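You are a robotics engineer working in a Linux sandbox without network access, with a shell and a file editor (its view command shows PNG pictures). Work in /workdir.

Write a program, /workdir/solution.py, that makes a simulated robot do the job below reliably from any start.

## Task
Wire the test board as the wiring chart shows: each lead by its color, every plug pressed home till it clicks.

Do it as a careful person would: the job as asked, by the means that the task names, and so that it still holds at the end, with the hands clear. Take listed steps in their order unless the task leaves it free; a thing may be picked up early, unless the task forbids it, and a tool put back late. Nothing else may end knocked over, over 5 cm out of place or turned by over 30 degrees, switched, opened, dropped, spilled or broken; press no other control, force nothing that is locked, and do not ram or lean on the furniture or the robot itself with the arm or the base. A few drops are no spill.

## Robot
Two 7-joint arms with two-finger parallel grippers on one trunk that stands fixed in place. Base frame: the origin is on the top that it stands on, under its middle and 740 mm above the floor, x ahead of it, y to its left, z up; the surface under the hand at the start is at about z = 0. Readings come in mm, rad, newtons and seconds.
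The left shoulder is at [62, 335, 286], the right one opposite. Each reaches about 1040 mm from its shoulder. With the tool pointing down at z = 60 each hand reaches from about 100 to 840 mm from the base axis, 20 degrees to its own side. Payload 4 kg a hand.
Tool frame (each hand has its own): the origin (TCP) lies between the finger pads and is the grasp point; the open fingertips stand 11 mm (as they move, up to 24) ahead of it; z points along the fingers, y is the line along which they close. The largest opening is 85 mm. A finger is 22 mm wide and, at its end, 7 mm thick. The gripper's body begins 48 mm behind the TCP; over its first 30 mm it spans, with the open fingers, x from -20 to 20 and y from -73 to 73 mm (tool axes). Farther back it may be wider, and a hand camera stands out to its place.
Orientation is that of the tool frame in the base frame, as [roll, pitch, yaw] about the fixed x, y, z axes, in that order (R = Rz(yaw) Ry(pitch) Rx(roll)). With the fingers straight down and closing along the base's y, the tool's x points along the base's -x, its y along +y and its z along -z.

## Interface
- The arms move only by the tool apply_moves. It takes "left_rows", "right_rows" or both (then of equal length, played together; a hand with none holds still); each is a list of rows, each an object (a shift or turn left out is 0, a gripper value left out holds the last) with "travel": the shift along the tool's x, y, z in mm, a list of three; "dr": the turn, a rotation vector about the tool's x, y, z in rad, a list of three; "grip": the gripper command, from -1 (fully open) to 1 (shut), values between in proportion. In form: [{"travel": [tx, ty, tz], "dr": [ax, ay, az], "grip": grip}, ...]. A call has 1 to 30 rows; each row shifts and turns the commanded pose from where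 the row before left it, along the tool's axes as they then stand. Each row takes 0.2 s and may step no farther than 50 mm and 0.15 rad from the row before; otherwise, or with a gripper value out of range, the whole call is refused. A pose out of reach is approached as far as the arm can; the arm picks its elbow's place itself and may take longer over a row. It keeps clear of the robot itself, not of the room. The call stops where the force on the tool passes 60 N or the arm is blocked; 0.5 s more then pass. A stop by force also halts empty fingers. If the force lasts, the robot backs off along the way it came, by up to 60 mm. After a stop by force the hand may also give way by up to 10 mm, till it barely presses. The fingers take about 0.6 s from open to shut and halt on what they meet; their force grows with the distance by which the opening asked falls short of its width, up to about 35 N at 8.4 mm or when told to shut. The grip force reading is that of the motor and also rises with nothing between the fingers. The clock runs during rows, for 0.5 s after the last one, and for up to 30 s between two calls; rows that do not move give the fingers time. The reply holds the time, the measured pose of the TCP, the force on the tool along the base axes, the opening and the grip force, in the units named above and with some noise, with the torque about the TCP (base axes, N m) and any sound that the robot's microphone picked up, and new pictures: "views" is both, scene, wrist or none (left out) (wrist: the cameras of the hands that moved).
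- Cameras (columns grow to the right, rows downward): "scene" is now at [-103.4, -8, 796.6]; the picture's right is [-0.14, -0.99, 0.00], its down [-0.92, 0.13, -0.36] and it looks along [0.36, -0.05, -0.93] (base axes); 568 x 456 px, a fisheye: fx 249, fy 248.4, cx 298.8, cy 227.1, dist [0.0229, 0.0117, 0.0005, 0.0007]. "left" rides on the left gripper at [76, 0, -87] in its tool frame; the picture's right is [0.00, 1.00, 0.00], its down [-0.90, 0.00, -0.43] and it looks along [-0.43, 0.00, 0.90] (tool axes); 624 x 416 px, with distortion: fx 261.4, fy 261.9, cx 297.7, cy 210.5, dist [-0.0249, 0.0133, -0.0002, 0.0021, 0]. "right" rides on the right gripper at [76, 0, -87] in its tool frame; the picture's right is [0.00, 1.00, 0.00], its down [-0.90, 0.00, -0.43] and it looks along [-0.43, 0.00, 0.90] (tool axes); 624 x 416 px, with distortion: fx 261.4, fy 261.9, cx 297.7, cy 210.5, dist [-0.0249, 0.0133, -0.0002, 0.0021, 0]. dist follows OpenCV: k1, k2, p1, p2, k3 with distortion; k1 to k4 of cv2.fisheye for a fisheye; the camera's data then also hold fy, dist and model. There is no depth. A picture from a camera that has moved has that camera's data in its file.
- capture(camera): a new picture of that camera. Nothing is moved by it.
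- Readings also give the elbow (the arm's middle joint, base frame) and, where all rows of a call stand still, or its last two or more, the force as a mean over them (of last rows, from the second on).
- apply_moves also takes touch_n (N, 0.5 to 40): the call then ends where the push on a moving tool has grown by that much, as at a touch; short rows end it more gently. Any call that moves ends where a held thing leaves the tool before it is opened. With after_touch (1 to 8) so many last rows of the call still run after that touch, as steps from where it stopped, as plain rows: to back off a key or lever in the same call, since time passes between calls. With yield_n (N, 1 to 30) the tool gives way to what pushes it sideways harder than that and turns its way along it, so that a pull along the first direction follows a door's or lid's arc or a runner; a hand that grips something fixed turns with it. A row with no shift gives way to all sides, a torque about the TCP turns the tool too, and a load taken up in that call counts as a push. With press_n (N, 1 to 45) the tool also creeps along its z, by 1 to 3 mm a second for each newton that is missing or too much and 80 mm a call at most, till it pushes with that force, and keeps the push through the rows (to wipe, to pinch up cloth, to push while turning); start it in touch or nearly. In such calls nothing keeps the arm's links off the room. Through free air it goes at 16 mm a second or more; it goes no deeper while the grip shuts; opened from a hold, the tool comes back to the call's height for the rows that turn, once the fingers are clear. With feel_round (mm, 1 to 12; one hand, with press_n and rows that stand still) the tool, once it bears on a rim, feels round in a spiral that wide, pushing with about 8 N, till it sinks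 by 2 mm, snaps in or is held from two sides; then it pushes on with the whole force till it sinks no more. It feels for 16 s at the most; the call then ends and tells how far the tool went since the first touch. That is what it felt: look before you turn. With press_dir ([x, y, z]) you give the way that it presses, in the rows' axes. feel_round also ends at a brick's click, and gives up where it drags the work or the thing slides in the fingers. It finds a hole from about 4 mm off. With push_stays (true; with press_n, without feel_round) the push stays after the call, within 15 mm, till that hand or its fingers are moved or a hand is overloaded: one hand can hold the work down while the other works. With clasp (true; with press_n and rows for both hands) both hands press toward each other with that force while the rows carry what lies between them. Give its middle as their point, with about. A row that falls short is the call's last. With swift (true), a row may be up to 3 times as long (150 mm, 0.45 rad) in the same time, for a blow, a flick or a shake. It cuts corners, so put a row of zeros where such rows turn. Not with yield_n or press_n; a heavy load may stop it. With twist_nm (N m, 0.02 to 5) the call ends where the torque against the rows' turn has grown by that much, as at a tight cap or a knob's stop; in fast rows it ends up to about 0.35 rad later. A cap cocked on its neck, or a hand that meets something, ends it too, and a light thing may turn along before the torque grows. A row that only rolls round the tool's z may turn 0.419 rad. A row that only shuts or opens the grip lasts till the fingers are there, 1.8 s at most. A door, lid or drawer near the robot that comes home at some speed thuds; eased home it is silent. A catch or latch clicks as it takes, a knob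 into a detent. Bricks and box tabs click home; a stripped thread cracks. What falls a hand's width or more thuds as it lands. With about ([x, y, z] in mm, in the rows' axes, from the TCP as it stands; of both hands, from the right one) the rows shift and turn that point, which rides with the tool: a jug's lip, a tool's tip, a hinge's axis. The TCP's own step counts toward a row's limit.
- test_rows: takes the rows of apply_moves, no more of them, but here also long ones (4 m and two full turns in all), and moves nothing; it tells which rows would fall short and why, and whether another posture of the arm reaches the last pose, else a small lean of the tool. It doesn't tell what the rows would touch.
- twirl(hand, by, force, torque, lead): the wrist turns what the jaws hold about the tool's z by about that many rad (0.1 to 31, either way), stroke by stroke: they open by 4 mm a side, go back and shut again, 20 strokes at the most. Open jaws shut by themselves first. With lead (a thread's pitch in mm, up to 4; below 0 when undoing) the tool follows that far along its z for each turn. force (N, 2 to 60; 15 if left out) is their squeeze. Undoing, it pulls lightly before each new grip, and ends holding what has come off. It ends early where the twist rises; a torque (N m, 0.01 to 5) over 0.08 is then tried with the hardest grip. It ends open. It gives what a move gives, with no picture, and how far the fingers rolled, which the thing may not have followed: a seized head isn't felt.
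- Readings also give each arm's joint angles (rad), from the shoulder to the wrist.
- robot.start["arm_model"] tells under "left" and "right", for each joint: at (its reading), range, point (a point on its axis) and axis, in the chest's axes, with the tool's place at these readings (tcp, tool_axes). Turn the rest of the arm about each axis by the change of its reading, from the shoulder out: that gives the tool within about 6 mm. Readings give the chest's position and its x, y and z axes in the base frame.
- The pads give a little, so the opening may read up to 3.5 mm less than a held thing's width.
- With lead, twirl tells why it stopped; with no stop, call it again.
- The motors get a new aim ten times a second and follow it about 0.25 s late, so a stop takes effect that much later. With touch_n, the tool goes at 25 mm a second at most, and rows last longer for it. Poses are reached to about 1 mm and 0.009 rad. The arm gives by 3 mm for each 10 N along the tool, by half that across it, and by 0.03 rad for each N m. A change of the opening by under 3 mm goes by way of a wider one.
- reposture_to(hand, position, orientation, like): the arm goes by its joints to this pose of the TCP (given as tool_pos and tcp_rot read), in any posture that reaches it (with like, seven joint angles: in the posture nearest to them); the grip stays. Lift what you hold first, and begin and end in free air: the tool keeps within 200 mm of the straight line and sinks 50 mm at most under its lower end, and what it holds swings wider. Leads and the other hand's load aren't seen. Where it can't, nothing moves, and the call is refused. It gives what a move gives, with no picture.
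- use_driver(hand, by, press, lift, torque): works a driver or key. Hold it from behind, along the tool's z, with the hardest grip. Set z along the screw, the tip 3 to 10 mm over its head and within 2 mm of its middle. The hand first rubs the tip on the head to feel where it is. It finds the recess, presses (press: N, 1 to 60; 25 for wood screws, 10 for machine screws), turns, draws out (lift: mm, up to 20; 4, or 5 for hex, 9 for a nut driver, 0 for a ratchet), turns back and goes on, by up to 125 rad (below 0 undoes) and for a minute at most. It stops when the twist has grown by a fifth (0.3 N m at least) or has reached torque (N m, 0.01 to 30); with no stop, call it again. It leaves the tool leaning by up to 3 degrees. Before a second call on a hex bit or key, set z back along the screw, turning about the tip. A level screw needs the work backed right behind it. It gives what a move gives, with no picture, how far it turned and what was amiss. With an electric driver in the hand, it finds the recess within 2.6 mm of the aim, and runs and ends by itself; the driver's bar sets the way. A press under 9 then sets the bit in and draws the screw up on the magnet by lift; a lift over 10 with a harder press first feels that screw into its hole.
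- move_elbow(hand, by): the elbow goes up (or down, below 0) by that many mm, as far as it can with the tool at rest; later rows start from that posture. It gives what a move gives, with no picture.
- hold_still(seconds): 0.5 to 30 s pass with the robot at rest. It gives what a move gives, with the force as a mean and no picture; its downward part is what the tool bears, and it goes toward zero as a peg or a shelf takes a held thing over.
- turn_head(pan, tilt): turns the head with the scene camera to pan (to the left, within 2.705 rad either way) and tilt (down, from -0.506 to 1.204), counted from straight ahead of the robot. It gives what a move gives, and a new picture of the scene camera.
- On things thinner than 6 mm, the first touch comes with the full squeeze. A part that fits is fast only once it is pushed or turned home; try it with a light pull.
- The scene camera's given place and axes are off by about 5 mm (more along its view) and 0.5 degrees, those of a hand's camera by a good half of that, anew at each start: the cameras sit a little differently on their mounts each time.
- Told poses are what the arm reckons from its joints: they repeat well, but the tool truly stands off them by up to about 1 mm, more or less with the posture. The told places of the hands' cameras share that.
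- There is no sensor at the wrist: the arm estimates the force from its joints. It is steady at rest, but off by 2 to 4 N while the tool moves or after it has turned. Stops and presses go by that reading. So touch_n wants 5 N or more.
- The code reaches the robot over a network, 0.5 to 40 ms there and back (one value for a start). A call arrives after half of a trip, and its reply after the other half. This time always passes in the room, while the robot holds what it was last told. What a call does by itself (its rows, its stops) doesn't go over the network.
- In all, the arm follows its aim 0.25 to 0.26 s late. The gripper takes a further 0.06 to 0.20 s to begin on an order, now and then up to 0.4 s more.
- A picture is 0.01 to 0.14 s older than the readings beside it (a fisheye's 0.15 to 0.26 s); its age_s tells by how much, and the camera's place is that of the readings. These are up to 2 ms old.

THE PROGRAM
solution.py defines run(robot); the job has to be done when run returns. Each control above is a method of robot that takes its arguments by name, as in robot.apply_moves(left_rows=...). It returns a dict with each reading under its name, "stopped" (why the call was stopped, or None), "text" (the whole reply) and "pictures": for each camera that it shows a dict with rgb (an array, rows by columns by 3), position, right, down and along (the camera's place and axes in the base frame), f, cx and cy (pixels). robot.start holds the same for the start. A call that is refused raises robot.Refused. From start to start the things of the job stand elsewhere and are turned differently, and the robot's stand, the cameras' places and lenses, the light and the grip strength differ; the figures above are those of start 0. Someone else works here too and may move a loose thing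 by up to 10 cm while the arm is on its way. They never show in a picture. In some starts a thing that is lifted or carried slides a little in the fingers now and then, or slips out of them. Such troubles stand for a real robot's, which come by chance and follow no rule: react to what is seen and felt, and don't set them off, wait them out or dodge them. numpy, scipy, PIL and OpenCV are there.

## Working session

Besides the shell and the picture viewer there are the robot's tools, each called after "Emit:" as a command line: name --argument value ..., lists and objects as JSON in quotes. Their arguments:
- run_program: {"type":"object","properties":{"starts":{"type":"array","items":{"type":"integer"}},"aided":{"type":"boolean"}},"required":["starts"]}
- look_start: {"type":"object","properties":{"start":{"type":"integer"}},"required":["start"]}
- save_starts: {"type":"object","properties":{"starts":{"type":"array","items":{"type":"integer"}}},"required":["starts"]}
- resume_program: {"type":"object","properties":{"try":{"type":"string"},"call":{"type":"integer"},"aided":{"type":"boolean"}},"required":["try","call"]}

Start 0 reads:
clock: 0.0
left_tool_pos: [541.9, 41.5, 298.7]
left_tcp_rot: [-3.141, 0.0, 3.142]
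left_wrist_force: [0.0, 0.0, 0.0]
left_moment: [0.0, 0.0, 0.0]
left_finger_gap: 85.2
left_grip_force: 0.0
left_joint angles: [0.384, 0.656, -0.339, 0.988, 0.204, 1.527, 2.477]
left_elbow: [298.0, 239.9, 621.0]
right_tool_pos: [514.7, -364.8, 281.9]
right_tcp_rot: [-3.141, 0.002, -3.14]
right_wrist_force: [0.0, 0.0, 0.0]
right_moment: [0.0, 0.0, 0.0]
right_finger_gap: 85.2
right_grip_force: 0.1
right_joint angles: [0.595, 0.52, 1.086, 1.501, -0.463, 1.398, -2.625]
right_elbow: [241.9, -216.9, 648.1]
chest position: [-0.1, 0.1, 285.7]
chest axes: [[1.0, 0.0004, 0.0], [-0.0004, 1.0, 0.0], [0.0, 0.0, 1.0]]
head pan, tilt: [-0.138, 1.201]
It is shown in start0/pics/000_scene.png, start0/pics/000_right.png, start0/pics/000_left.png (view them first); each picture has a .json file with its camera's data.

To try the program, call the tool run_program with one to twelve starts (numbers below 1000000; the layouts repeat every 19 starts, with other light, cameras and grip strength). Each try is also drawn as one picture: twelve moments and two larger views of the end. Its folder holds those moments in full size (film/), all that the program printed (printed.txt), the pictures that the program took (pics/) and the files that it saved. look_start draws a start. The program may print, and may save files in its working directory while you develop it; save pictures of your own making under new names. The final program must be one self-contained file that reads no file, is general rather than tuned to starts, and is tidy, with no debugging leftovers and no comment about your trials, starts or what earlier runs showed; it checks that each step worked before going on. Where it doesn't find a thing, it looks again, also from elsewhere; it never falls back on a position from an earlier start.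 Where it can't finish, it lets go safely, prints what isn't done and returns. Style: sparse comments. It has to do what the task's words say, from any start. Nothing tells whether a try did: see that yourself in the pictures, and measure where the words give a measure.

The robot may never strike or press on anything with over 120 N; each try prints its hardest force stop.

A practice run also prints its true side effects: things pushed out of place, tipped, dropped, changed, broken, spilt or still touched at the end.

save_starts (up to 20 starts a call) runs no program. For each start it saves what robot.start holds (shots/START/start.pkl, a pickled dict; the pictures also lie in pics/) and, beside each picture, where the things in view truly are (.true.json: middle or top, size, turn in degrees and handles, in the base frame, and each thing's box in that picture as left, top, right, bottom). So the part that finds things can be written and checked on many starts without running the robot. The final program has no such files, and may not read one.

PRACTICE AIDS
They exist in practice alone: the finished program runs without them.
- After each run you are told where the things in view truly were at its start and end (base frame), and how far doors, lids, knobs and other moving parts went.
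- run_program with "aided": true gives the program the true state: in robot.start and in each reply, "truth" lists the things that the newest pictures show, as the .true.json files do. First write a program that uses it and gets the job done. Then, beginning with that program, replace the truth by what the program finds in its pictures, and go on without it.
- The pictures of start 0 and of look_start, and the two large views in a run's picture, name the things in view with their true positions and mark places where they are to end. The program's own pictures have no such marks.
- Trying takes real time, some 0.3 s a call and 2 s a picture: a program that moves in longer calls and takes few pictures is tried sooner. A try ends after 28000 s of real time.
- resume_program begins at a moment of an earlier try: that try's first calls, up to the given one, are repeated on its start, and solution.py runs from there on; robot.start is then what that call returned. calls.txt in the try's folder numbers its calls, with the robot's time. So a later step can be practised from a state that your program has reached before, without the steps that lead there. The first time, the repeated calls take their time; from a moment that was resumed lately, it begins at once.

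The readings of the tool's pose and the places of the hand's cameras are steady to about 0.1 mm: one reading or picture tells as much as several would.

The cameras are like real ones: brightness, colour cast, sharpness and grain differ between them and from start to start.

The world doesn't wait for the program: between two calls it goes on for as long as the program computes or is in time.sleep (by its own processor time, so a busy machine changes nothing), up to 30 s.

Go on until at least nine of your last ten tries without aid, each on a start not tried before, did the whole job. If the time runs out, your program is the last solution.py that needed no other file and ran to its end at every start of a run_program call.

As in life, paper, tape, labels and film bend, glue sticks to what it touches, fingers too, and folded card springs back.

```bash
cd /workdir; ls -laR . | head -60; cat start0/pics/*.json; nproc; free -g
```

```text
.:
total 16
drwxr-xr-x  4 agent agent 4096 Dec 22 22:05 .
drwxr-xr-x 22 root  root  4096 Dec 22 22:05 ..
drwxr-xr-x  2 agent agent 4096 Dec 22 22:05 pics
drwxr-xr-x  3 agent agent 4096 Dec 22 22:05 start0

./pics:
total 8
drwxr-xr-x 2 agent agent 4096 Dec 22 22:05 .
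drwxr-xr-x 4 agent agent 4096 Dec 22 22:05 ..

./start0:
total 12
drwxr-xr-x 3 agent agent 4096 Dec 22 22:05 .
drwxr-xr-x 4 agent agent 4096 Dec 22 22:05 ..
drwxr-xr-x 2 agent agent 4096 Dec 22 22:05 pics

./start0/pics:
total 992
drwxr-xr-x 2 agent agent   4096 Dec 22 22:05 .
drwxr-xr-x 3 agent agent   4096 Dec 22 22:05 ..
-rw-r--r-- 1 agent agent    270 Jan  1  1970 000_left.json
-rw-r--r-- 1 agent agent 366602 Jan  1  1970 000_left.png
-rw-r--r-- 1 agent agent    272 Jan  1  1970 000_right.json
-rw-r--r-- 1 agent agent 306086 Jan  1  1970 000_right.png
-rw-r--r-- 1 agent agent    268 Jan  1  1970 000_scene.json
-rw-r--r-- 1 agent agent 319035 Jan  1  1970 000_scene.png
{"position": [466.0, 42.0, 384.9], "right": [0.0012, 1.0, -0.0001], "down": [0.902, -0.0011, 0.4318], "along": [0.4318, -0.0005, -0.902], "f": 261.4, "cx": 297.7, "cy": 210.5, "fy": 261.9, "dist": [-0.0249, 0.0133, -0.0002, 0.0021, 0], "model": "radial", "age_s": 0.019}{"position": [437.2, -365.2, 368.2], "right": [0.0003, 1.0, -0.0006], "down": [0.9018, 0.0001, 0.4322], "along": [0.4322, -0.0006, -0.9018], "f": 261.4, "cx": 297.7, "cy": 210.5, "fy": 261.9, "dist": [-0.0249, 0.0133, -0.0002, 0.0021, 0], "model": "radial", "age_s": 0.02}{"position": [-103.4, -8.0, 796.6], "right": [-0.1379, -0.9904, 0.0], "down": [-0.9231, 0.1285, -0.3624], "along": [0.3589, -0.05, -0.932], "f": 249.0, "cx": 298.8, "cy": 227.1, "fy": 248.4, "dist": [0.0229, 0.0117, 0.0005, 0.0007], "model": "fisheye", "age_s": 0.169}2
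               total        used        free      shared  buff/cache   available
Mem:               3           0           3           0           0           3
Swap:              0           0           0
```

View /workdir/start0/pics/000_scene.png

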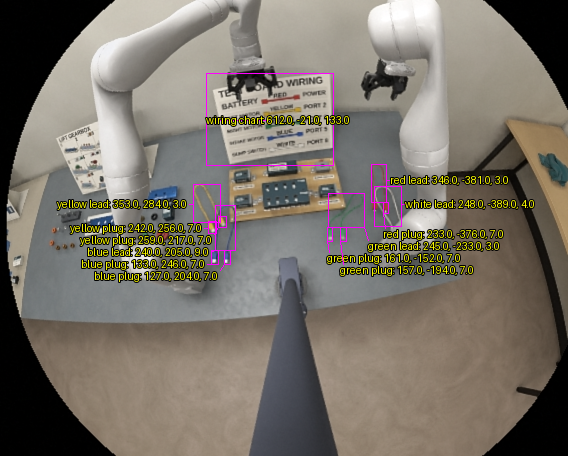

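View /workdir/start0/pics/000_right.png

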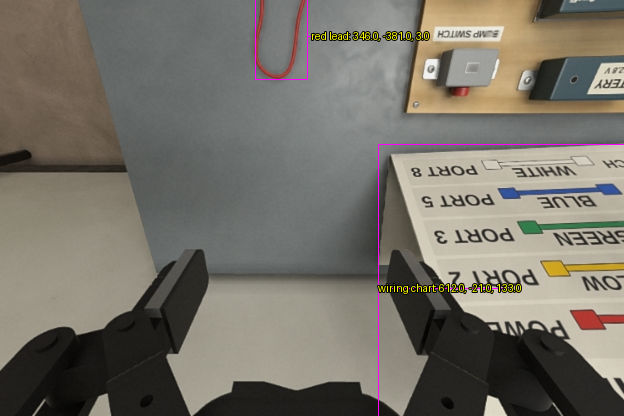

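View /workdir/start0/pics/000_left.png

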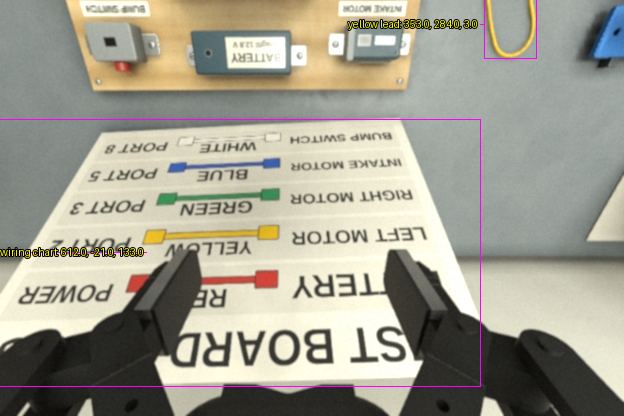

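Emit:
save_starts --starts '[0,1,2,3,4,5,6,7,8,9,10,11,12,13,14,15,16,17,18,19]'

```text
shots/0: start.pkl, pics/000_scene.true.json, pics/000_right.true.json, pics/000_left.true.json
shots/1: start.pkl, pics/000_scene.true.json, pics/000_right.true.json, pics/000_left.true.json
shots/2: start.pkl, pics/000_scene.true.json, pics/000_right.true.json, pics/000_left.true.json
shots/3: start.pkl, pics/000_scene.true.json, pics/000_right.true.json, pics/000_left.true.json
shots/4: start.pkl, pics/000_scene.true.json, pics/000_right.true.json, pics/000_left.true.json
shots/5: start.pkl, pics/000_scene.true.json, pics/000_right.true.json, pics/000_left.true.json
shots/6: start.pkl, pics/000_scene.true.json, pics/000_right.true.json, pics/000_left.true.json
shots/7: start.pkl, pics/000_scene.true.json, pics/000_right.true.json, pics/000_left.true.json
shots/8: start.pkl, pics/000_scene.true.json, pics/000_right.true.json, pics/000_left.true.json
shots/9: start.pkl, pics/000_scene.true.json, pics/000_right.true.json, pics/000_left.true.json
shots/10: start.pkl, pics/000_scene.true.json, pics/000_right.true.json, pics/000_left.true.json
shots/11: start.pkl, pics/000_scene.true.json, pics/000_right.true.json, pics/000_left.true.json
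shots/12: start.pkl, pics/000_scene.true.json, pics/000_right.true.json, pics/000_left.true.json
shots/13: start.pkl, pics/000_scene.true.json, pics/000_right.true.json, pics/000_left.true.json
shots/14: start.pkl, pics/000_scene.true.json, pics/000_right.true.json, pics/000_left.true.json
shots/15: start.pkl, pics/000_scene.true.json, pics/000_right.true.json, pics/000_left.true.json
shots/16: start.pkl, pics/000_scene.true.json, pics/000_right.true.json, pics/000_left.true.json
shots/17: start.pkl, pics/000_scene.true.json, pics/000_right.true.json, pics/000_left.true.json
shots/18: start.pkl, pics/000_scene.true.json, pics/000_right.true.json, pics/000_left.true.json
shots/19: start.pkl, pics/000_scene.true.json, pics/000_right.true.json, pics/000_left.true.json
```

```bash
cd /workdir; python3 -V; pip list 2>/dev/null; fc-list | head -30; which gcc g++ cc
```

```text
Python 3.13.15bash: fc-list: command not found
which: no gcc in (/usr/local/sbin:/usr/local/bin:/usr/sbin:/usr/bin:/sbin:/bin)
which: no g++ in (/usr/local/sbin:/usr/local/bin:/usr/sbin:/usr/bin:/sbin:/bin)
which: no cc in (/usr/local/sbin:/usr/local/bin:/usr/sbin:/usr/bin:/sbin:/bin)
```

```bash
cd /workdir; mkdir -p v; cat > mont.py <<'E'
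import pickle, numpy as np, cv2
def tile(ims, cols):
    h=max(i.shape[0] for i in ims); w=max(i.shape[1] for i in ims)
    rows=(len(ims)+cols-1)//cols
    o=np.zeros((rows*h,cols*w,3),np.uint8)
    for k,i in enumerate(ims):
        if i.ndim==2: i=np.dstack([i]*3)
        o[k//cols*h:k//cols*h+i.shape[0],k%cols*w:k%cols*w+i.shape[1]]=i
    return o
def save(n,rgb): cv2.imwrite(n,rgb[...,::-1] if rgb.ndim==3 else rgb)
if __name__=='__main__':
  for g in range(0,20,6):
    ims=[]
    for s in range(g,min(20,g+6)):
        d=pickle.load(open(f'shots/{s}/start.pkl','rb'))
        im=d['pictures']['scene']['rgb'][40:320,110:470]
        im=cv2.resize(im,None,fx=1.8,fy=1.8,interpolation=cv2.INTER_CUBIC)
        cv2.putText(im,str(s),(5,25),0,1,(255,0,0),2)
        ims.append(im)
    save(f'v/sc{g}.png',tile(ims,3))
E
python3 mont.py
```

```text
(no output)
```

View /workdir/v/sc0.png

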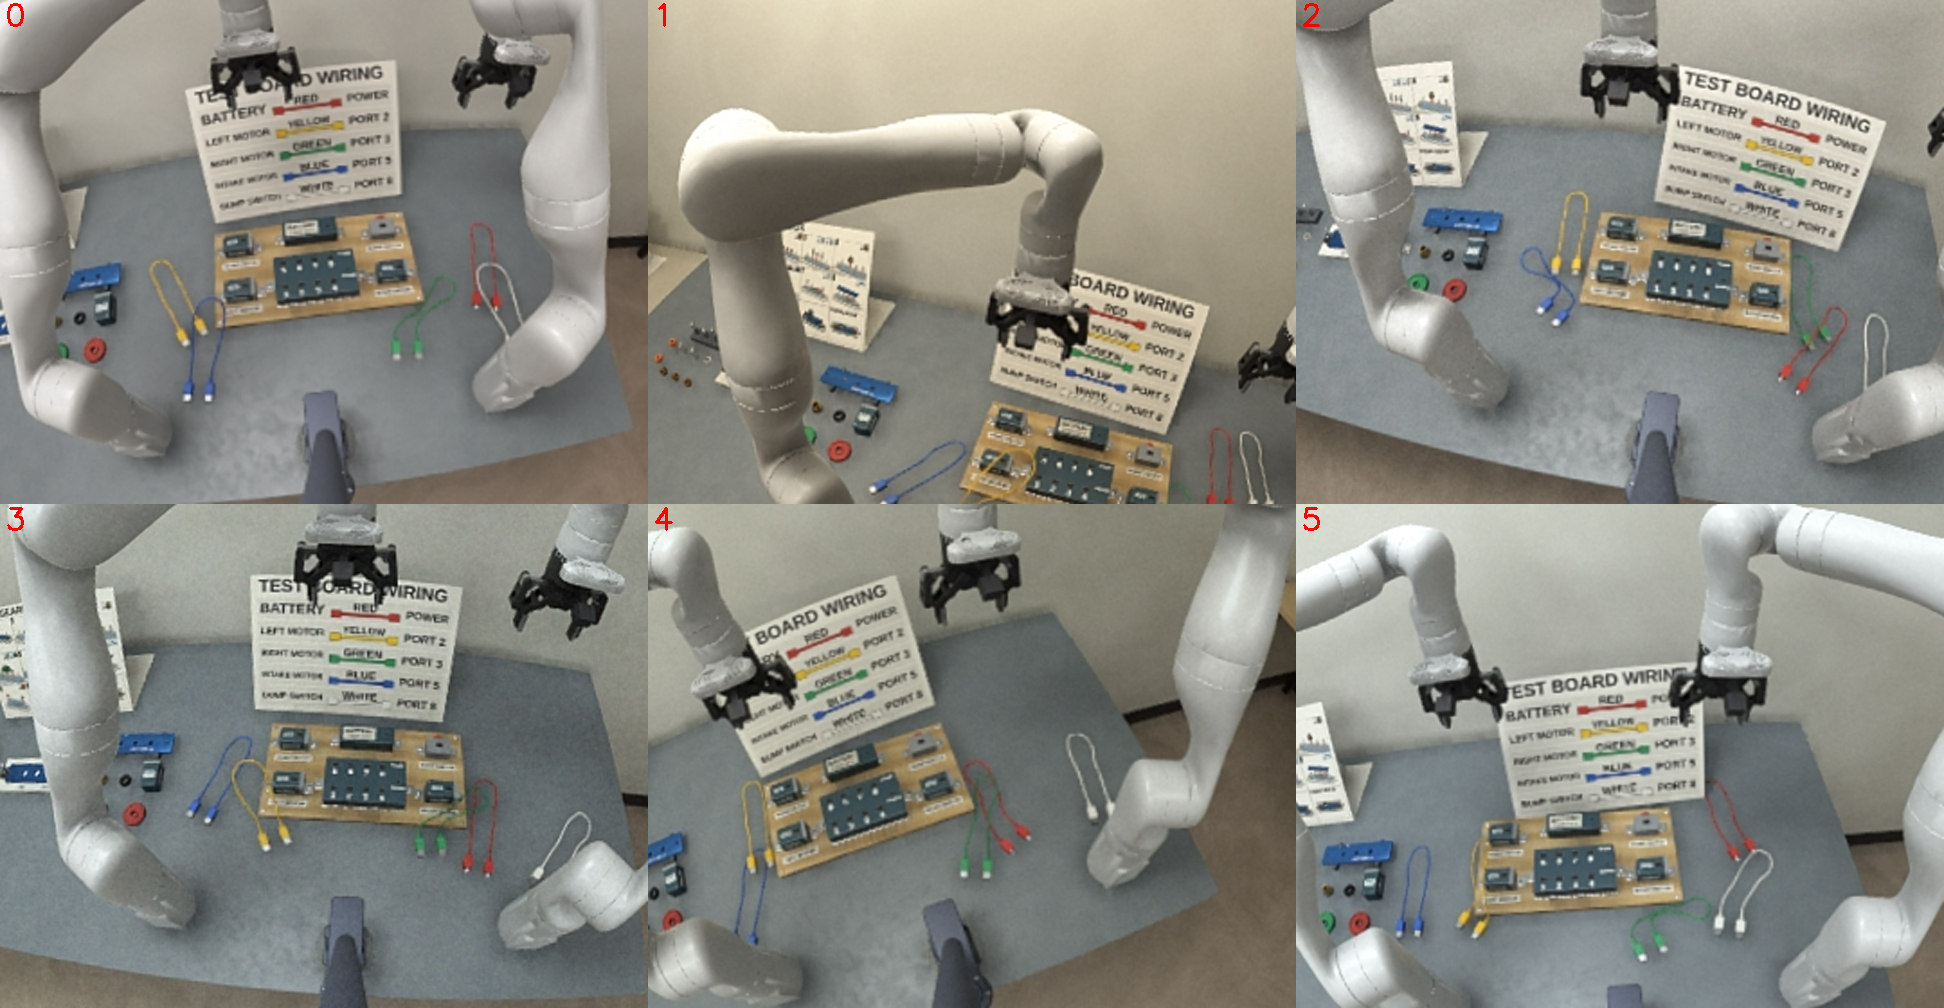

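View /workdir/v/sc6.png

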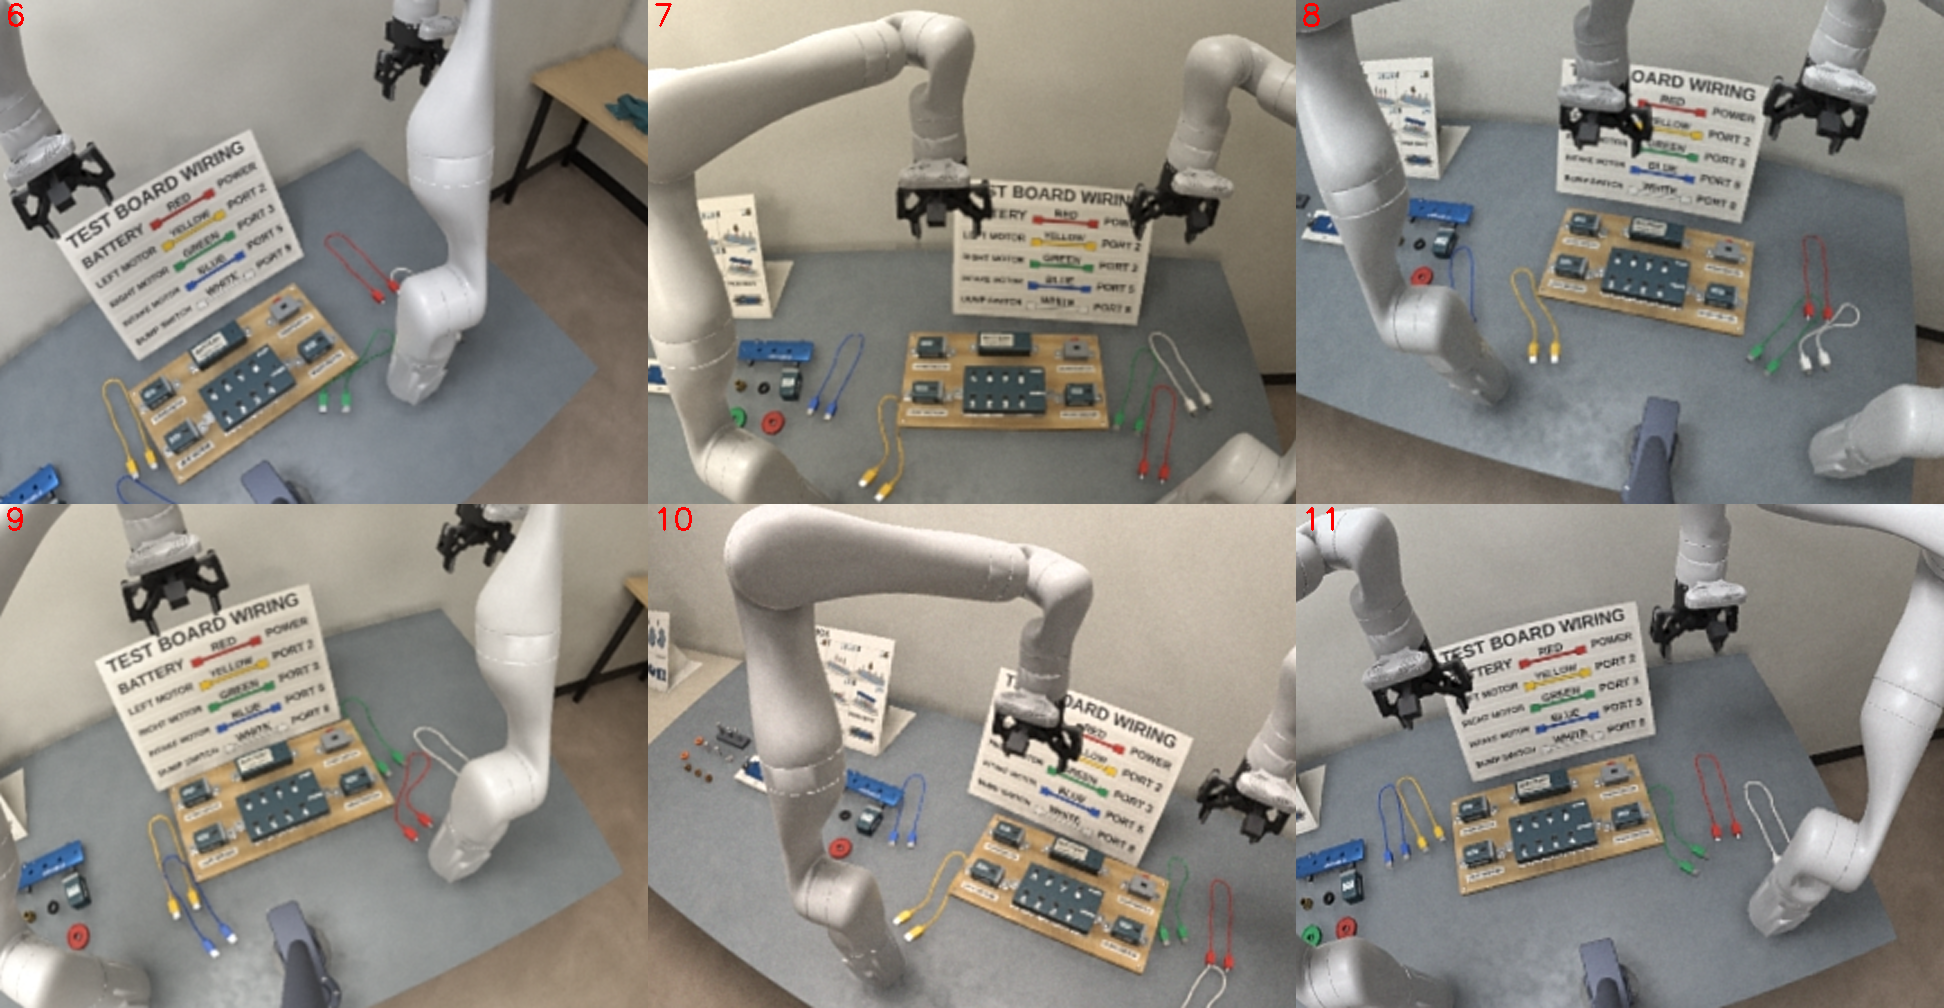

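View /workdir/v/sc12.png

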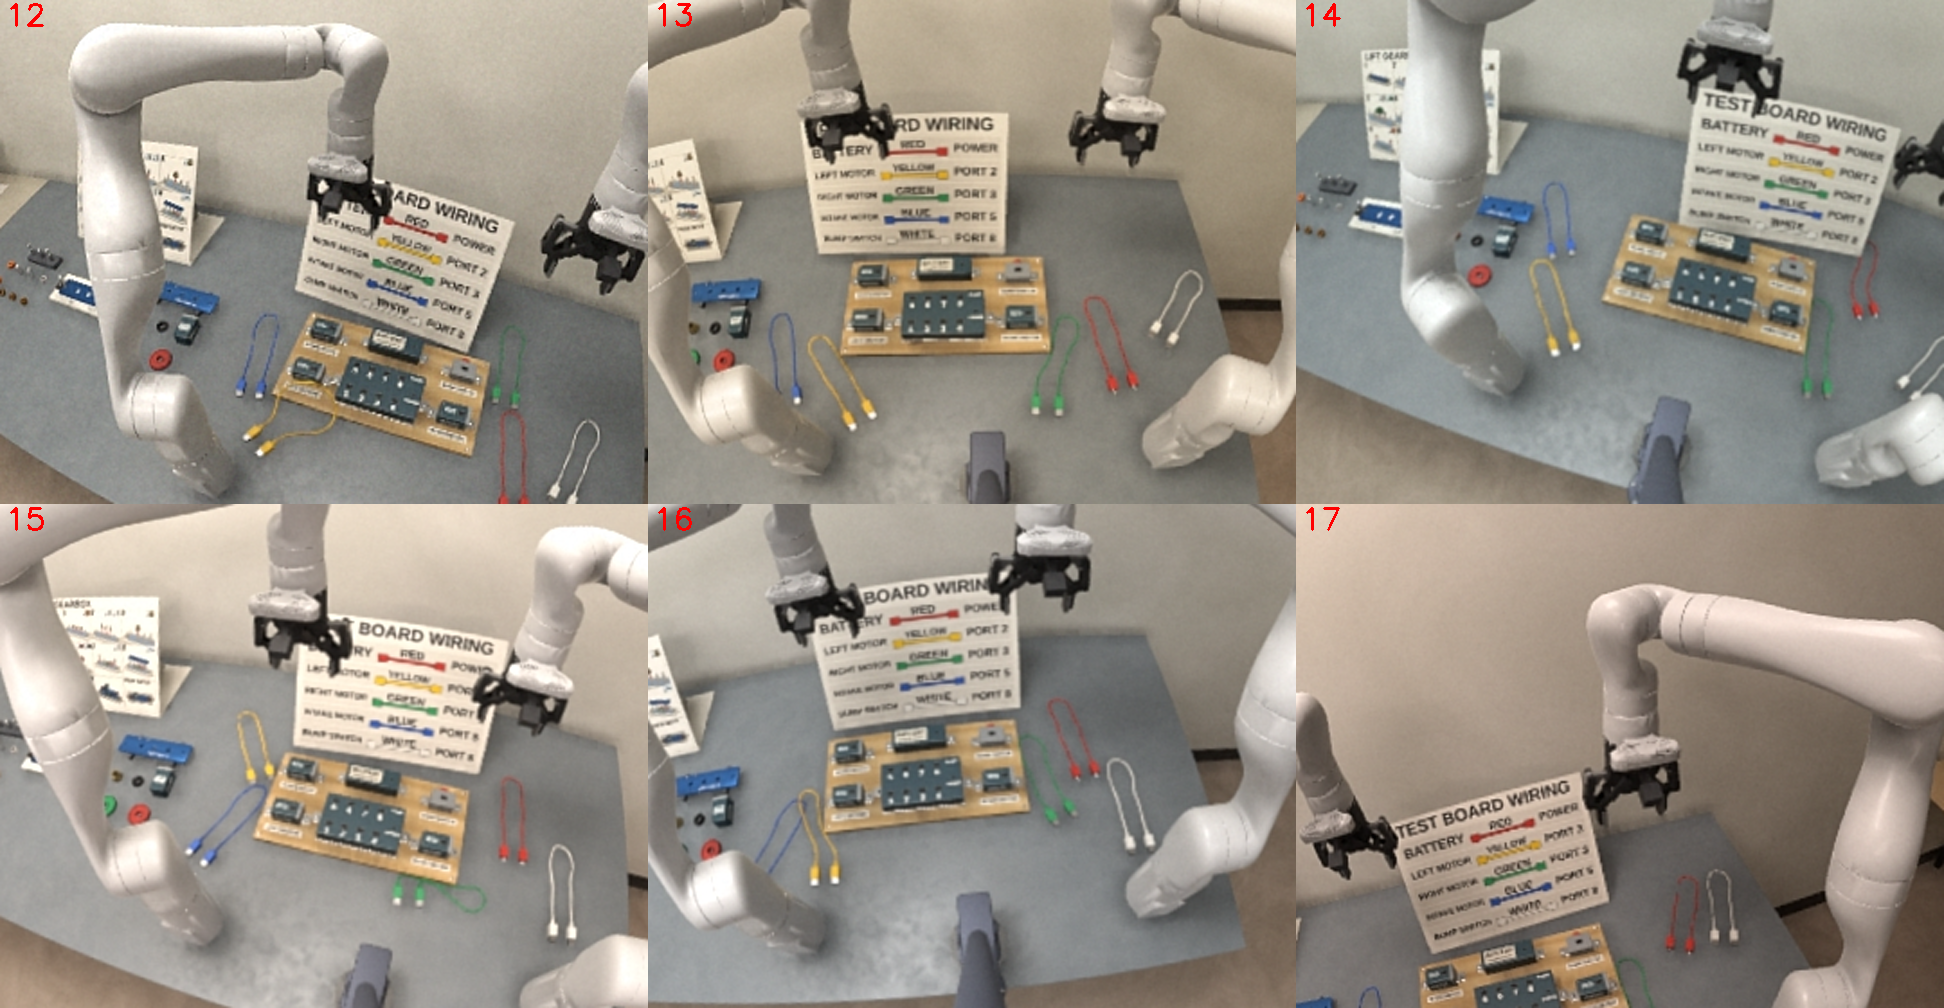

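```bash
cd /workdir; cat > tr.py <<'E'
import json,pickle
for s in range(20):
    seen={}
    for c in ['scene','left','right']:
        for t in json.load(open(f'shots/{s}/pics/000_{c}.true.json'))['things']:
            seen[(t['name'],tuple(t.get('centre',t.get('top',[]))))]=t
    d=pickle.load(open(f'shots/{s}/start.pkl','rb'))
    print(s,'L',d['left_tool_pos'],'R',d['right_tool_pos'],d['head pan, tilt'],[ (d['pictures'][c]['f'],d['pictures'][c]['rgb'].shape[:2]) for c in ('scene','left')])
    print('   ','; '.join(f"{k[0].replace(' plug','')} {[int(x) for x in k[1]]} {t.get('yaw'):.0f}/{t.get('tilt')}" for k,t in seen.items() if 'lead' not in k[0]))
E
python3 tr.py
```

```text
0 L [541.9, 41.5, 298.7] R [514.7, -364.8, 281.9] [-0.138, 1.201] [(249.0, (456, 568)), (261.4, (416, 624))]
    red [233, -376, 7] -104/90; yellow [242, 256, 7] -65/90; yellow [259, 217, 7] -65/90; green [161, -152, 7] -96/90; green [157, -194, 7] -96/90; blue [133, 246, 7] -99/90; blue [127, 204, 7] -99/90; wiring chart [612, -21, 133] -87/0
1 L [364.4, 93.6, 335.0] R [441.7, -316.7, 276.2] [0.319, 0.81] [(249.0, (456, 568)), (261.4, (416, 624))]
    red [357, -324, 7] -91/90; red [357, -366, 7] -91/90; yellow [189, 182, 7] -116/90; yellow [205, 154, 7] -121/90; green [192, -217, 7] -60/90; green [213, -253, 7] -60/90; blue [198, 337, 7] -124/90; blue [175, 302, 7] -124/90; white [364, -424, 7] -82/90; white [370, -466, 7] -82/90; wiring chart [608, -5, 133] -94/0
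2 L [446.1, 112.2, 318.5] R [515.5, -459.3, 309.1] [0.161, 1.201] [(249.0, (456, 568)), (261.4, (416, 624))]
    red [172, -223, 7] -121/90; red [150, -259, 7] -121/90; yellow [326, 251, 7] -84/90; yellow [330, 209, 7] -84/90; green [242, -265, 7] -55/90; green [266, -299, 7] -55/90; blue [235, 250, 7] -119/90; blue [214, 213, 7] -119/90; wiring chart [591, -142, 133] -98/0
3 L [459.0, 29.5, 367.4] R [459.9, -291.2, 351.6] [0.059, 1.201] [(249.0, (456, 568)), (261.4, (416, 624))]
    red [178, -226, 7] -100/90; red [171, -267, 7] -100/90; yellow [197, 167, 7] -66/90; yellow [214, 129, 7] -65/90; green [207, -131, 7] -84/90; green [212, -173, 7] -83/90; blue [261, 322, 7] -109/90; blue [248, 282, 7] -109/90; white [161, -369, 7] -128/90; wiring chart [606, 21, 133] -91/0
4 L [426.4, 172.7, 262.8] R [419.7, -188.7, 341.4] [-0.361, 1.201] [(249.0, (456, 568)), (261.4, (416, 624))]
    red [158, -156, 7] -67/90; red [174, -194, 7] -67/90; yellow [301, 339, 7] -90/90; yellow [301, 297, 7] -90/90; green [148, -68, 7] -113/90; green [131, -106, 7] -113/90; white [162, -337, 7] -100/90; wiring chart [609, 88, 133] -86/0; lift motor [325, 530, 17] -86/0
5 L [492.3, 230.5, 295.4] R [426.3, -173.1, 315.4] [-0.086, 1.025] [(249.0, (456, 568)), (261.4, (416, 624))]
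    red [349, -245, 7] -70/90; red [364, -284, 7] -70/90; yellow [242, 307, 7] -122/90; yellow [220, 272, 7] -122/89; green [159, -32, 7] -71/90; green [172, -71, 7] -71/90; blue [229, 449, 7] -89/90; blue [230, 407, 7] -89/90; white [197, -188, 7] -106/90; white [185, -228, 7] -106/90; wiring chart [580, 8, 133] -86/0
6 L [459.5, 11.0, 367.2] R [415.9, -592.1, 336.2] [-0.648, 1.101] [(249.0, (456, 568)), (261.4, (416, 624))]
    red [238, -395, 7] -91/90; red [237, -437, 7] -91/90; yellow [230, 198, 7] -98/90; yellow [224, 157, 7] -98/90; green [125, -171, 7] -128/90; green [99, -204, 7] -128/90; blue [57, 201, 7] -105/90; blue [46, 161, 7] -105/90; wiring chart [517, -125, 133] -90/0
7 L [452.5, 80.7, 322.6] R [464.1, -282.6, 322.0] [0.019, 0.972] [(249.0, (456, 568)), (261.4, (416, 624))]
    red [167, -286, 7] -105/90; red [155, -327, 7] -107/90; yellow [142, 229, 7] -126/90; yellow [117, 195, 7] -126/90; green [268, -248, 7] -114/90; green [255, -288, 7] -112/90; blue [285, 370, 7] -103/90; blue [276, 329, 7] -103/90; white [296, -411, 7] -70/90; white [310, -451, 7] -70/90; wiring chart [615, -119, 133] -93/0
8 L [426.3, 172.1, 262.4] R [441.0, -130.4, 343.8] [0.206, 1.201] [(249.0, (456, 568)), (261.4, (416, 624))]
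    red [336, -256, 7] -86/89; red [339, -298, 7] -86/90; yellow [134, 256, 7] -77/90; yellow [143, 215, 7] -77/90; green [222, -155, 7] -123/90; green [199, -190, 7] -123/90; white [219, -258, 7] -65/90; white [237, -296, 7] -65/90; wiring chart [614, 118, 133] -90/0; lift motor [325, 530, 17] -86/0
9 L [460.0, -19.2, 367.1] R [483.5, -543.6, 310.9] [-0.417, 1.201] [(249.0, (456, 568)), (261.4, (416, 624))]
    red [130, -274, 7] -69/90; red [145, -314, 7] -69/90; yellow [171, 191, 7] -88/90; yellow [172, 149, 7] -88/90; green [281, -288, 7] -76/90; green [291, -329, 7] -76/90; blue [76, 151, 7] -71/90; blue [90, 111, 7] -71/90; wiring chart [524, -48, 133] -89/0
10 L [417.8, 192.7, 276.7] R [434.8, -149.3, 270.6] [0.447, 0.976] [(249.0, (456, 568)), (261.4, (416, 624))]
    red [336, -253, 7] -81/90; red [342, -294, 7] -81/90; yellow [163, 339, 7] -116/90; yellow [145, 301, 7] -116/90; green [345, -145, 7] -60/90; green [366, -182, 7] -60/90; blue [315, 459, 7] -68/90; blue [331, 420, 7] -68/90; white [137, -217, 7] -89/90; white [138, -259, 7] -89/90; wiring chart [587, 156, 133] -94/0
11 L [432.2, 157.7, 305.2] R [466.7, -278.8, 288.5] [-0.291, 1.122] [(249.0, (456, 568)), (261.4, (416, 624))]
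    yellow [385, 308, 7] -70/90; yellow [399, 268, 7] -70/90; green [187, -203, 7] -50/90; green [214, -235, 7] -50/90; blue [375, 391, 7] -82/90; blue [381, 350, 7] -82/90; wiring chart [608, -27, 133] -89/0; lift motor [325, 480, 17] -86/0
12 L [500.3, 211.9, 279.4] R [424.9, -175.8, 356.0] [0.339, 0.97] [(249.0, (456, 568)), (261.4, (416, 624))]
    red [177, -206, 7] -80/90; red [184, -248, 7] -80/90; yellow [161, 285, 7] -119/90; yellow [141, 249, 7] -119/90; green [401, -151, 7] -90/90; green [401, -193, 7] -90/90; blue [244, 352, 7] -78/90; blue [253, 311, 7] -78/90; white [224, -304, 7] -107/90; white [212, -344, 7] -107/90; wiring chart [598, 129, 133] -95/0
13 L [499.7, 213.5, 290.7] R [498.0, -217.8, 271.5] [-0.026, 1.124] [(249.0, (456, 568)), (261.4, (416, 624))]
    red [180, -239, 7] -81/90; red [187, -280, 7] -81/90; yellow [119, 254, 7] -58/90; yellow [142, 218, 7] -58/90; green [148, -90, 7] -95/90; green [144, -132, 7] -95/90; blue [170, 368, 7] -74/90; white [296, -348, 7] -128/90; white [270, -381, 7] -128/90; wiring chart [591, 160, 133] -93/0
14 L [458.6, 38.0, 367.3] R [484.2, -327.4, 289.4] [0.269, 1.201] [(249.0, (456, 568)), (261.4, (416, 624))]
    red [380, -333, 7] -67/90; red [396, -372, 7] -67/90; yellow [135, 247, 7] -55/90; yellow [160, 212, 7] -55/90; green [186, -241, 7] -79/90; green [194, -283, 7] -79/90; blue [336, 325, 7] -64/90; blue [354, 287, 7] -64/90; white [248, -451, 7] -129/90; wiring chart [592, -113, 133] -83/0
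15 L [411.9, 203.9, 332.0] R [440.1, -133.2, 273.0] [0.257, 1.114] [(249.0, (456, 568)), (261.4, (416, 624))]
    red [345, -215, 7] -87/90; red [347, -257, 7] -87/90; yellow [391, 340, 7] -58/90; yellow [412, 303, 7] -59/90; green [206, -18, 7] -82/90; green [212, -60, 7] -82/90; blue [201, 396, 7] -111/90; blue [186, 357, 7] -111/90; white [200, -334, 7] -88/90; white [202, -376, 7] -88/90; wiring chart [608, 73, 133] -86/0
16 L [502.6, 206.1, 283.2] R [438.3, -138.3, 353.4] [-0.11, 1.201] [(249.0, (456, 568)), (261.4, (416, 624))]
    red [330, -233, 7] -83/90; red [334, -275, 7] -83/90; yellow [165, 303, 7] -91/90; yellow [164, 261, 7] -91/90; green [235, -167, 7] -69/90; green [250, -206, 7] -69/90; white [160, -312, 7] -89/90; white [161, -354, 7] -89/90; wiring chart [600, 68, 133] -89/0
17 L [514.6, 278.5, 286.6] R [419.8, -187.0, 355.9] [-0.314, 0.792] [(249.0, (456, 568)), (261.4, (416, 624))]
    red [376, -254, 7] -119/90; red [355, -291, 7] -119/90; yellow [160, 322, 7] -55/90; yellow [184, 288, 7] -55/90; green [177, -131, 7] -83/90; green [182, -173, 7] -83/90; blue [255, 434, 7] -91/90; blue [254, 392, 7] -91/90; white [358, -351, 7] -111/90; white [343, -390, 7] -111/90; wiring chart [610, 52, 133] -86/0
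18 L [399.2, 229.0, 360.8] R [484.2, -246.3, 317.9] [-0.225, 1.197] [(249.0, (456, 568)), (261.4, (416, 624))]
    red [170, -245, 7] -95/90; red [167, -287, 7] -95/90; yellow [209, 276, 7] -80/90; yellow [216, 234, 7] -80/89; green [164, -122, 7] -79/90; green [172, -164, 7] -79/90; blue [183, 415, 7] -90/90; blue [184, 373, 7] -90/90; white [393, -301, 7] -78/90; white [402, -342, 7] -78/90; wiring chart [602, 32, 133] -84/0
19 L [453.0, 81.4, 291.8] R [440.1, -318.8, 283.1] [-0.012, 0.984] [(249.0, (456, 568)), (261.4, (416, 624))]
    red [243, -335, 7] -104/90; red [233, -376, 7] -104/90; yellow [242, 256, 7] -65/90; yellow [259, 217, 7] -65/90; green [161, -152, 7] -96/90; green [157, -194, 7] -96/90; blue [133, 246, 7] -99/90; blue [127, 204, 7] -99/90; wiring chart [612, -21, 133] -87/0
```

```bash
cd /workdir; cat > base0.py <<'E'
import numpy as np, cv2, pickle
from scipy.spatial.transform import Rotation as Rot
DOWN=np.array([[-1.,0,0],[0,1,0],[0,0,-1]])
def rz(a): return Rot.from_euler('z',a,degrees=True).as_matrix()
def ry(a): return Rot.from_euler('y',a,degrees=True).as_matrix()
def rx(a): return Rot.from_euler('x',a,degrees=True).as_matrix()
class Bot:
    def __init__(s,robot):
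        s.r=robot; s.last=robot.start; s.n=0
    def pose(s,h):
        return np.array(s.last[h+'_tool_pos'],float), Rot.from_euler('xyz',s.last[h+'_tcp_rot']).as_matrix()
    def go(s,h,p=None,R=None,grip=None,step=40,rstep=0.14,**kw):
        p0,R0=s.pose(h)
        p=p0 if p is None else np.array(p,float); R=R0 if R is None else R
        rv=Rot.from_matrix(R0.T@R).as_rotvec()
        n=int(max(1,np.ceil(np.linalg.norm(p-p0)/step),np.ceil(np.linalg.norm(rv)/rstep)))
        rows=[];Rc=R0
        for i in range(n):
            row={'travel':(Rc.T@(p-p0)/n).tolist(),'dr':(rv/n).tolist()}
            if grip is not None: row['grip']=grip
            rows.append(row); Rc=Rc@Rot.from_rotvec(rv/n).as_matrix()
        for i in range(0,n,30):
            s.last=s.r.apply_moves(**{h+'_rows':rows[i:i+30]},**kw)
            if s.last['stopped']: break
        q,Q=s.pose(h)
        print('go',h,np.round(p,1),'err',np.round(q-p,1),np.round(Rot.from_matrix(R.T@Q).as_rotvec(),3),s.last['stopped'],'F',s.last[h+'_wrist_force'],'gap',s.last[h+'_finger_gap'],'J',s.last[h+'_joint angles'],'t',s.last['clock'])
        return s.last
    def snap(s,c,name=None):
        r=s.r.capture(camera=c); s.n+=1
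        pickle.dump(r,open(f'snap{s.n:02d}_{name or c}.pkl','wb'))
        return r['pictures'][c]
    def cam_to(s,h,target,dist,yaw=0,tilt=0):
        R=rz(yaw)@ry(25.5-tilt)@DOWN
        along=R@np.array([-0.43,0,0.903])
        c=np.array(target,float)-along*dist
        return s.go(h,c-R@np.array([76,0,-87.]),R)
E
cat base0.py > solution.py; cat >> solution.py <<'E'
def run(robot):
    b=Bot(robot)
    print([a for a in dir(robot) if not a.startswith('_')])
    b.cam_to('left',[370,-20,20],330); b.snap('left')
    print(b.last['text']); print({k:v for k,v in b.last.items() if k not in('text','pictures')})
    b.cam_to('left',[350,-20,30],190); b.snap('left')
    b.cam_to('left',[350,120,30],190); b.snap('left')
    b.cam_to('left',[430,120,30],190,tilt=15); b.snap('left')
    b.cam_to('left',[430,-20,30],190,tilt=15); b.snap('left')
    b.cam_to('left',[250,236,7],260); b.snap('left')
    b.cam_to('left',[250,236,7],150); b.snap('left')
    b.go('left',[250,236,30],DOWN); b.snap('left')
    b.go('left',[350,300,250],DOWN)
    b.cam_to('right',[350,-150,30],250)
    b.cam_to('right',[350,-150,30],190); b.snap('right')
    b.cam_to('right',[430,-150,30],190,tilt=15); b.snap('right')
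    b.cam_to('right',[240,-356,7],200,tilt=25); b.snap('right')
    b.go('right',[250,-356,30],DOWN); b.snap('right')
    b.go('right',[350,-300,250],DOWN)
    r=robot.test_rows(right_rows=[{'travel':[0,0,100],'dr':[0,0.7,0]},{'travel':[300,0,0]}]); print(r)
    r=robot.turn_head(pan=0,tilt=1.1)
E
```

```text
(no output)
```

Emit:
run_program --starts '[0]' --aided true

```text
start 0: the program ran to its end; ended at 26 s after 29 calls; force stops 0; side effects: none; picture: runs/002_start0/film.png
truly, at the start (base frame, mm): red lead middle [346.0, -381.0, 3.0]; red plug middle [233.0, -376.0, 7.0], turned -104.0 degrees; yellow lead middle [353.0, 284.0, 3.0]; yellow plug middle [242.0, 256.0, 7.0], turned -65.0 degrees; yellow plug middle [259.0, 217.0, 7.0], turned -65.0 degrees; green lead middle [245.0, -233.0, 3.0]; green plug middle [161.0, -152.0, 7.0], turned -96.0 degrees; green plug middle [157.0, -194.0, 7.0], turned -96.0 degrees; blue lead middle [240.0, 205.0, 9.0]; blue plug middle [133.0, 246.0, 7.0], turned -99.0 degrees; blue plug middle [127.0, 204.0, 7.0], turned -99.0 degrees; white lead middle [248.0, -389.0, 4.0]; wiring chart middle [612.0, -21.0, 133.0], turned -87.0 degrees
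truly, at the end (base frame, mm): red lead middle [346.0, -381.0, 3.0]; red plug middle [243.0, -335.0, 7.0], turned -104.0 degrees; red plug middle [233.0, -376.0, 7.0], turned -104.0 degrees; yellow lead middle [353.0, 284.0, 3.0]; yellow plug middle [242.0, 256.0, 7.0], turned -65.0 degrees; yellow plug middle [259.0, 217.0, 7.0], turned -65.0 degrees; green lead middle [245.0, -233.0, 3.0]; green plug middle [161.0, -152.0, 7.0], turned -96.0 degrees; green plug middle [157.0, -194.0, 7.0], turned -96.0 degrees; blue lead middle [240.0, 205.0, 9.0]; blue plug middle [133.0, 246.0, 7.0], turned -99.0 degrees; blue plug middle [127.0, 204.0, 7.0], turned -99.0 degrees; white lead middle [248.0, -389.0, 4.0]; lift motor middle [325.0, 430.0, 17.0], turned -86.0 degrees; red gear middle [240.0, 455.0, 6.0], turned 97.0 degrees; cover plate middle [410.0, 497.0, 20.0], turned -90.0 degrees
(row 2: the arm would meet the robot's body; short by 46.0 mm and 0.0 rad; another posture of the arm reaches the last pose)", 'truth': [{'name': 'red lead', 'centre': [346.0, -381.0, 3.0], 'corners': [[253.0, -380.0, 7.0], [416.0, -413.0, 2.0], [426.0, -383.0, 2.0], [263.0, -340.0, 7.0]], 'top_z': 7.0}, {'name': 'red plug', 'centre': [243.0, -335.0, 7.0], 'size': [16.0, 14.0, 44.0], 'yaw': -104.0, 'tilt': 90, 'foot_top_z': [0.0, 14.0]}, {'name': 'red plug', 'centre': [233.0, -376.0, 7.0], 'size': [16.0, 14.0, 44.0], 'yaw': -104.0, 'tilt': 90, 'foot_top_z': [0.0, 14.0]}, {'name': 'yellow lead', 'centre': [353.0, 284.0, 3.0], 'corners': [[262.0, 265.0, 7.0], [280.0, 227.0, 7.0], [429.0, 306.0, 2.0], [417.0, 332.0, 2.0]], 'top_z': 7.0}, {'name': 'yellow plug', 'centre': [242.0, 256.0, 7.0], 'size': [16.0, 14.0, 47.0], 'yaw': -65.0, 'tilt': 90, 'foot_top_z': [0.0, 14.0]}, {'name': 'yellow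 plug', 'centre': [259.0, 217.0, 7.0], 'size': [16.0, 14.0, 47.0], 'yaw': -65.0, 'tilt': 90, 'foot_top_z': [0.0, 14.0]}, {'name': 'green lead', 'centre': [245.0, -233.0, 3.0], 'corners': [[179.0, -196.0, 7.0], [282.0, -298.0, 2.0], [304.0, -276.0, 2.0], [184.0, -155.0, 7.0]], 'top_z': 7.0}, {'name': 'green plug', 'centre': [161.0, -152.0, 7.0], 'size': [16.0, 14.0, 47.0], 'yaw': -96.0, 'tilt': 90, 'foot_top_z': [0.0, 14.0]}, {'name': 'green plug', 'centre': [157.0, -194.0, 7.0], 'size': [16.0, 14.0, 47.0], 'yaw': -96.0, 'tilt': 90, 'foot_top_z': [0.0, 14.0]}, {'name': 'blue lead', 'centre': [240.0, 205.0, 9.0], 'corners': [[149.0, 201.0, 7.0], [303.0, 174.0, 17.0], [308.0, 215.0, 13.0], [155.0, 242.0, 7.0]], 'top_z': 17.0}, {'name': 'blue plug', 'centre': [133.0, 246.0, 7.0], 'size': [16.0, 14.0, 47.0], 'yaw': -99.0, 'tilt': 90, 'foot_top_z': [0.0, 14.0]}, {'name': 'blue plug', 'centre': [127.0, 204.0, 7.0], 'size': [16.0, 14.0, 47.0], 'yaw': -99.0, 'tilt': 90, 'foot_top_z': [0.0, 14.0]}, {'name': 'white lead', 'centre': [248.0, -389.0, 4.0], 'corners': [[157.0, -378.0, 7.0], [160.0, -420.0, 7.0], [312.0, -407.0, 6.0], [315.0, -362.0, 4.0]], 'top_z': 7.0}, {'name': 'white plug', 'centre': [135.0, -380.0, 7.0], 'size': [16.0, 14.0, 47.0], 'yaw': -86.0, 'tilt': 90, 'foot_top_z': [0.0, 14.0]}, {'name': 'white plug', 'centre': [138.0, -422.0, 7.0], 'size': [16.0, 14.0, 47.0], 'yaw': -86.0, 'tilt': 90, 'foot_top_z': [0.0, 14.0]}, {'name': 'lift motor', 'centre': [325.0, 430.0, 17.0], 'size': [38.0, 61.0, 33.0], 'yaw': -86.0, 'tilt': 0, 'foot_top_z': [0.0, 33.0]}], 'pictures': {}}
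```

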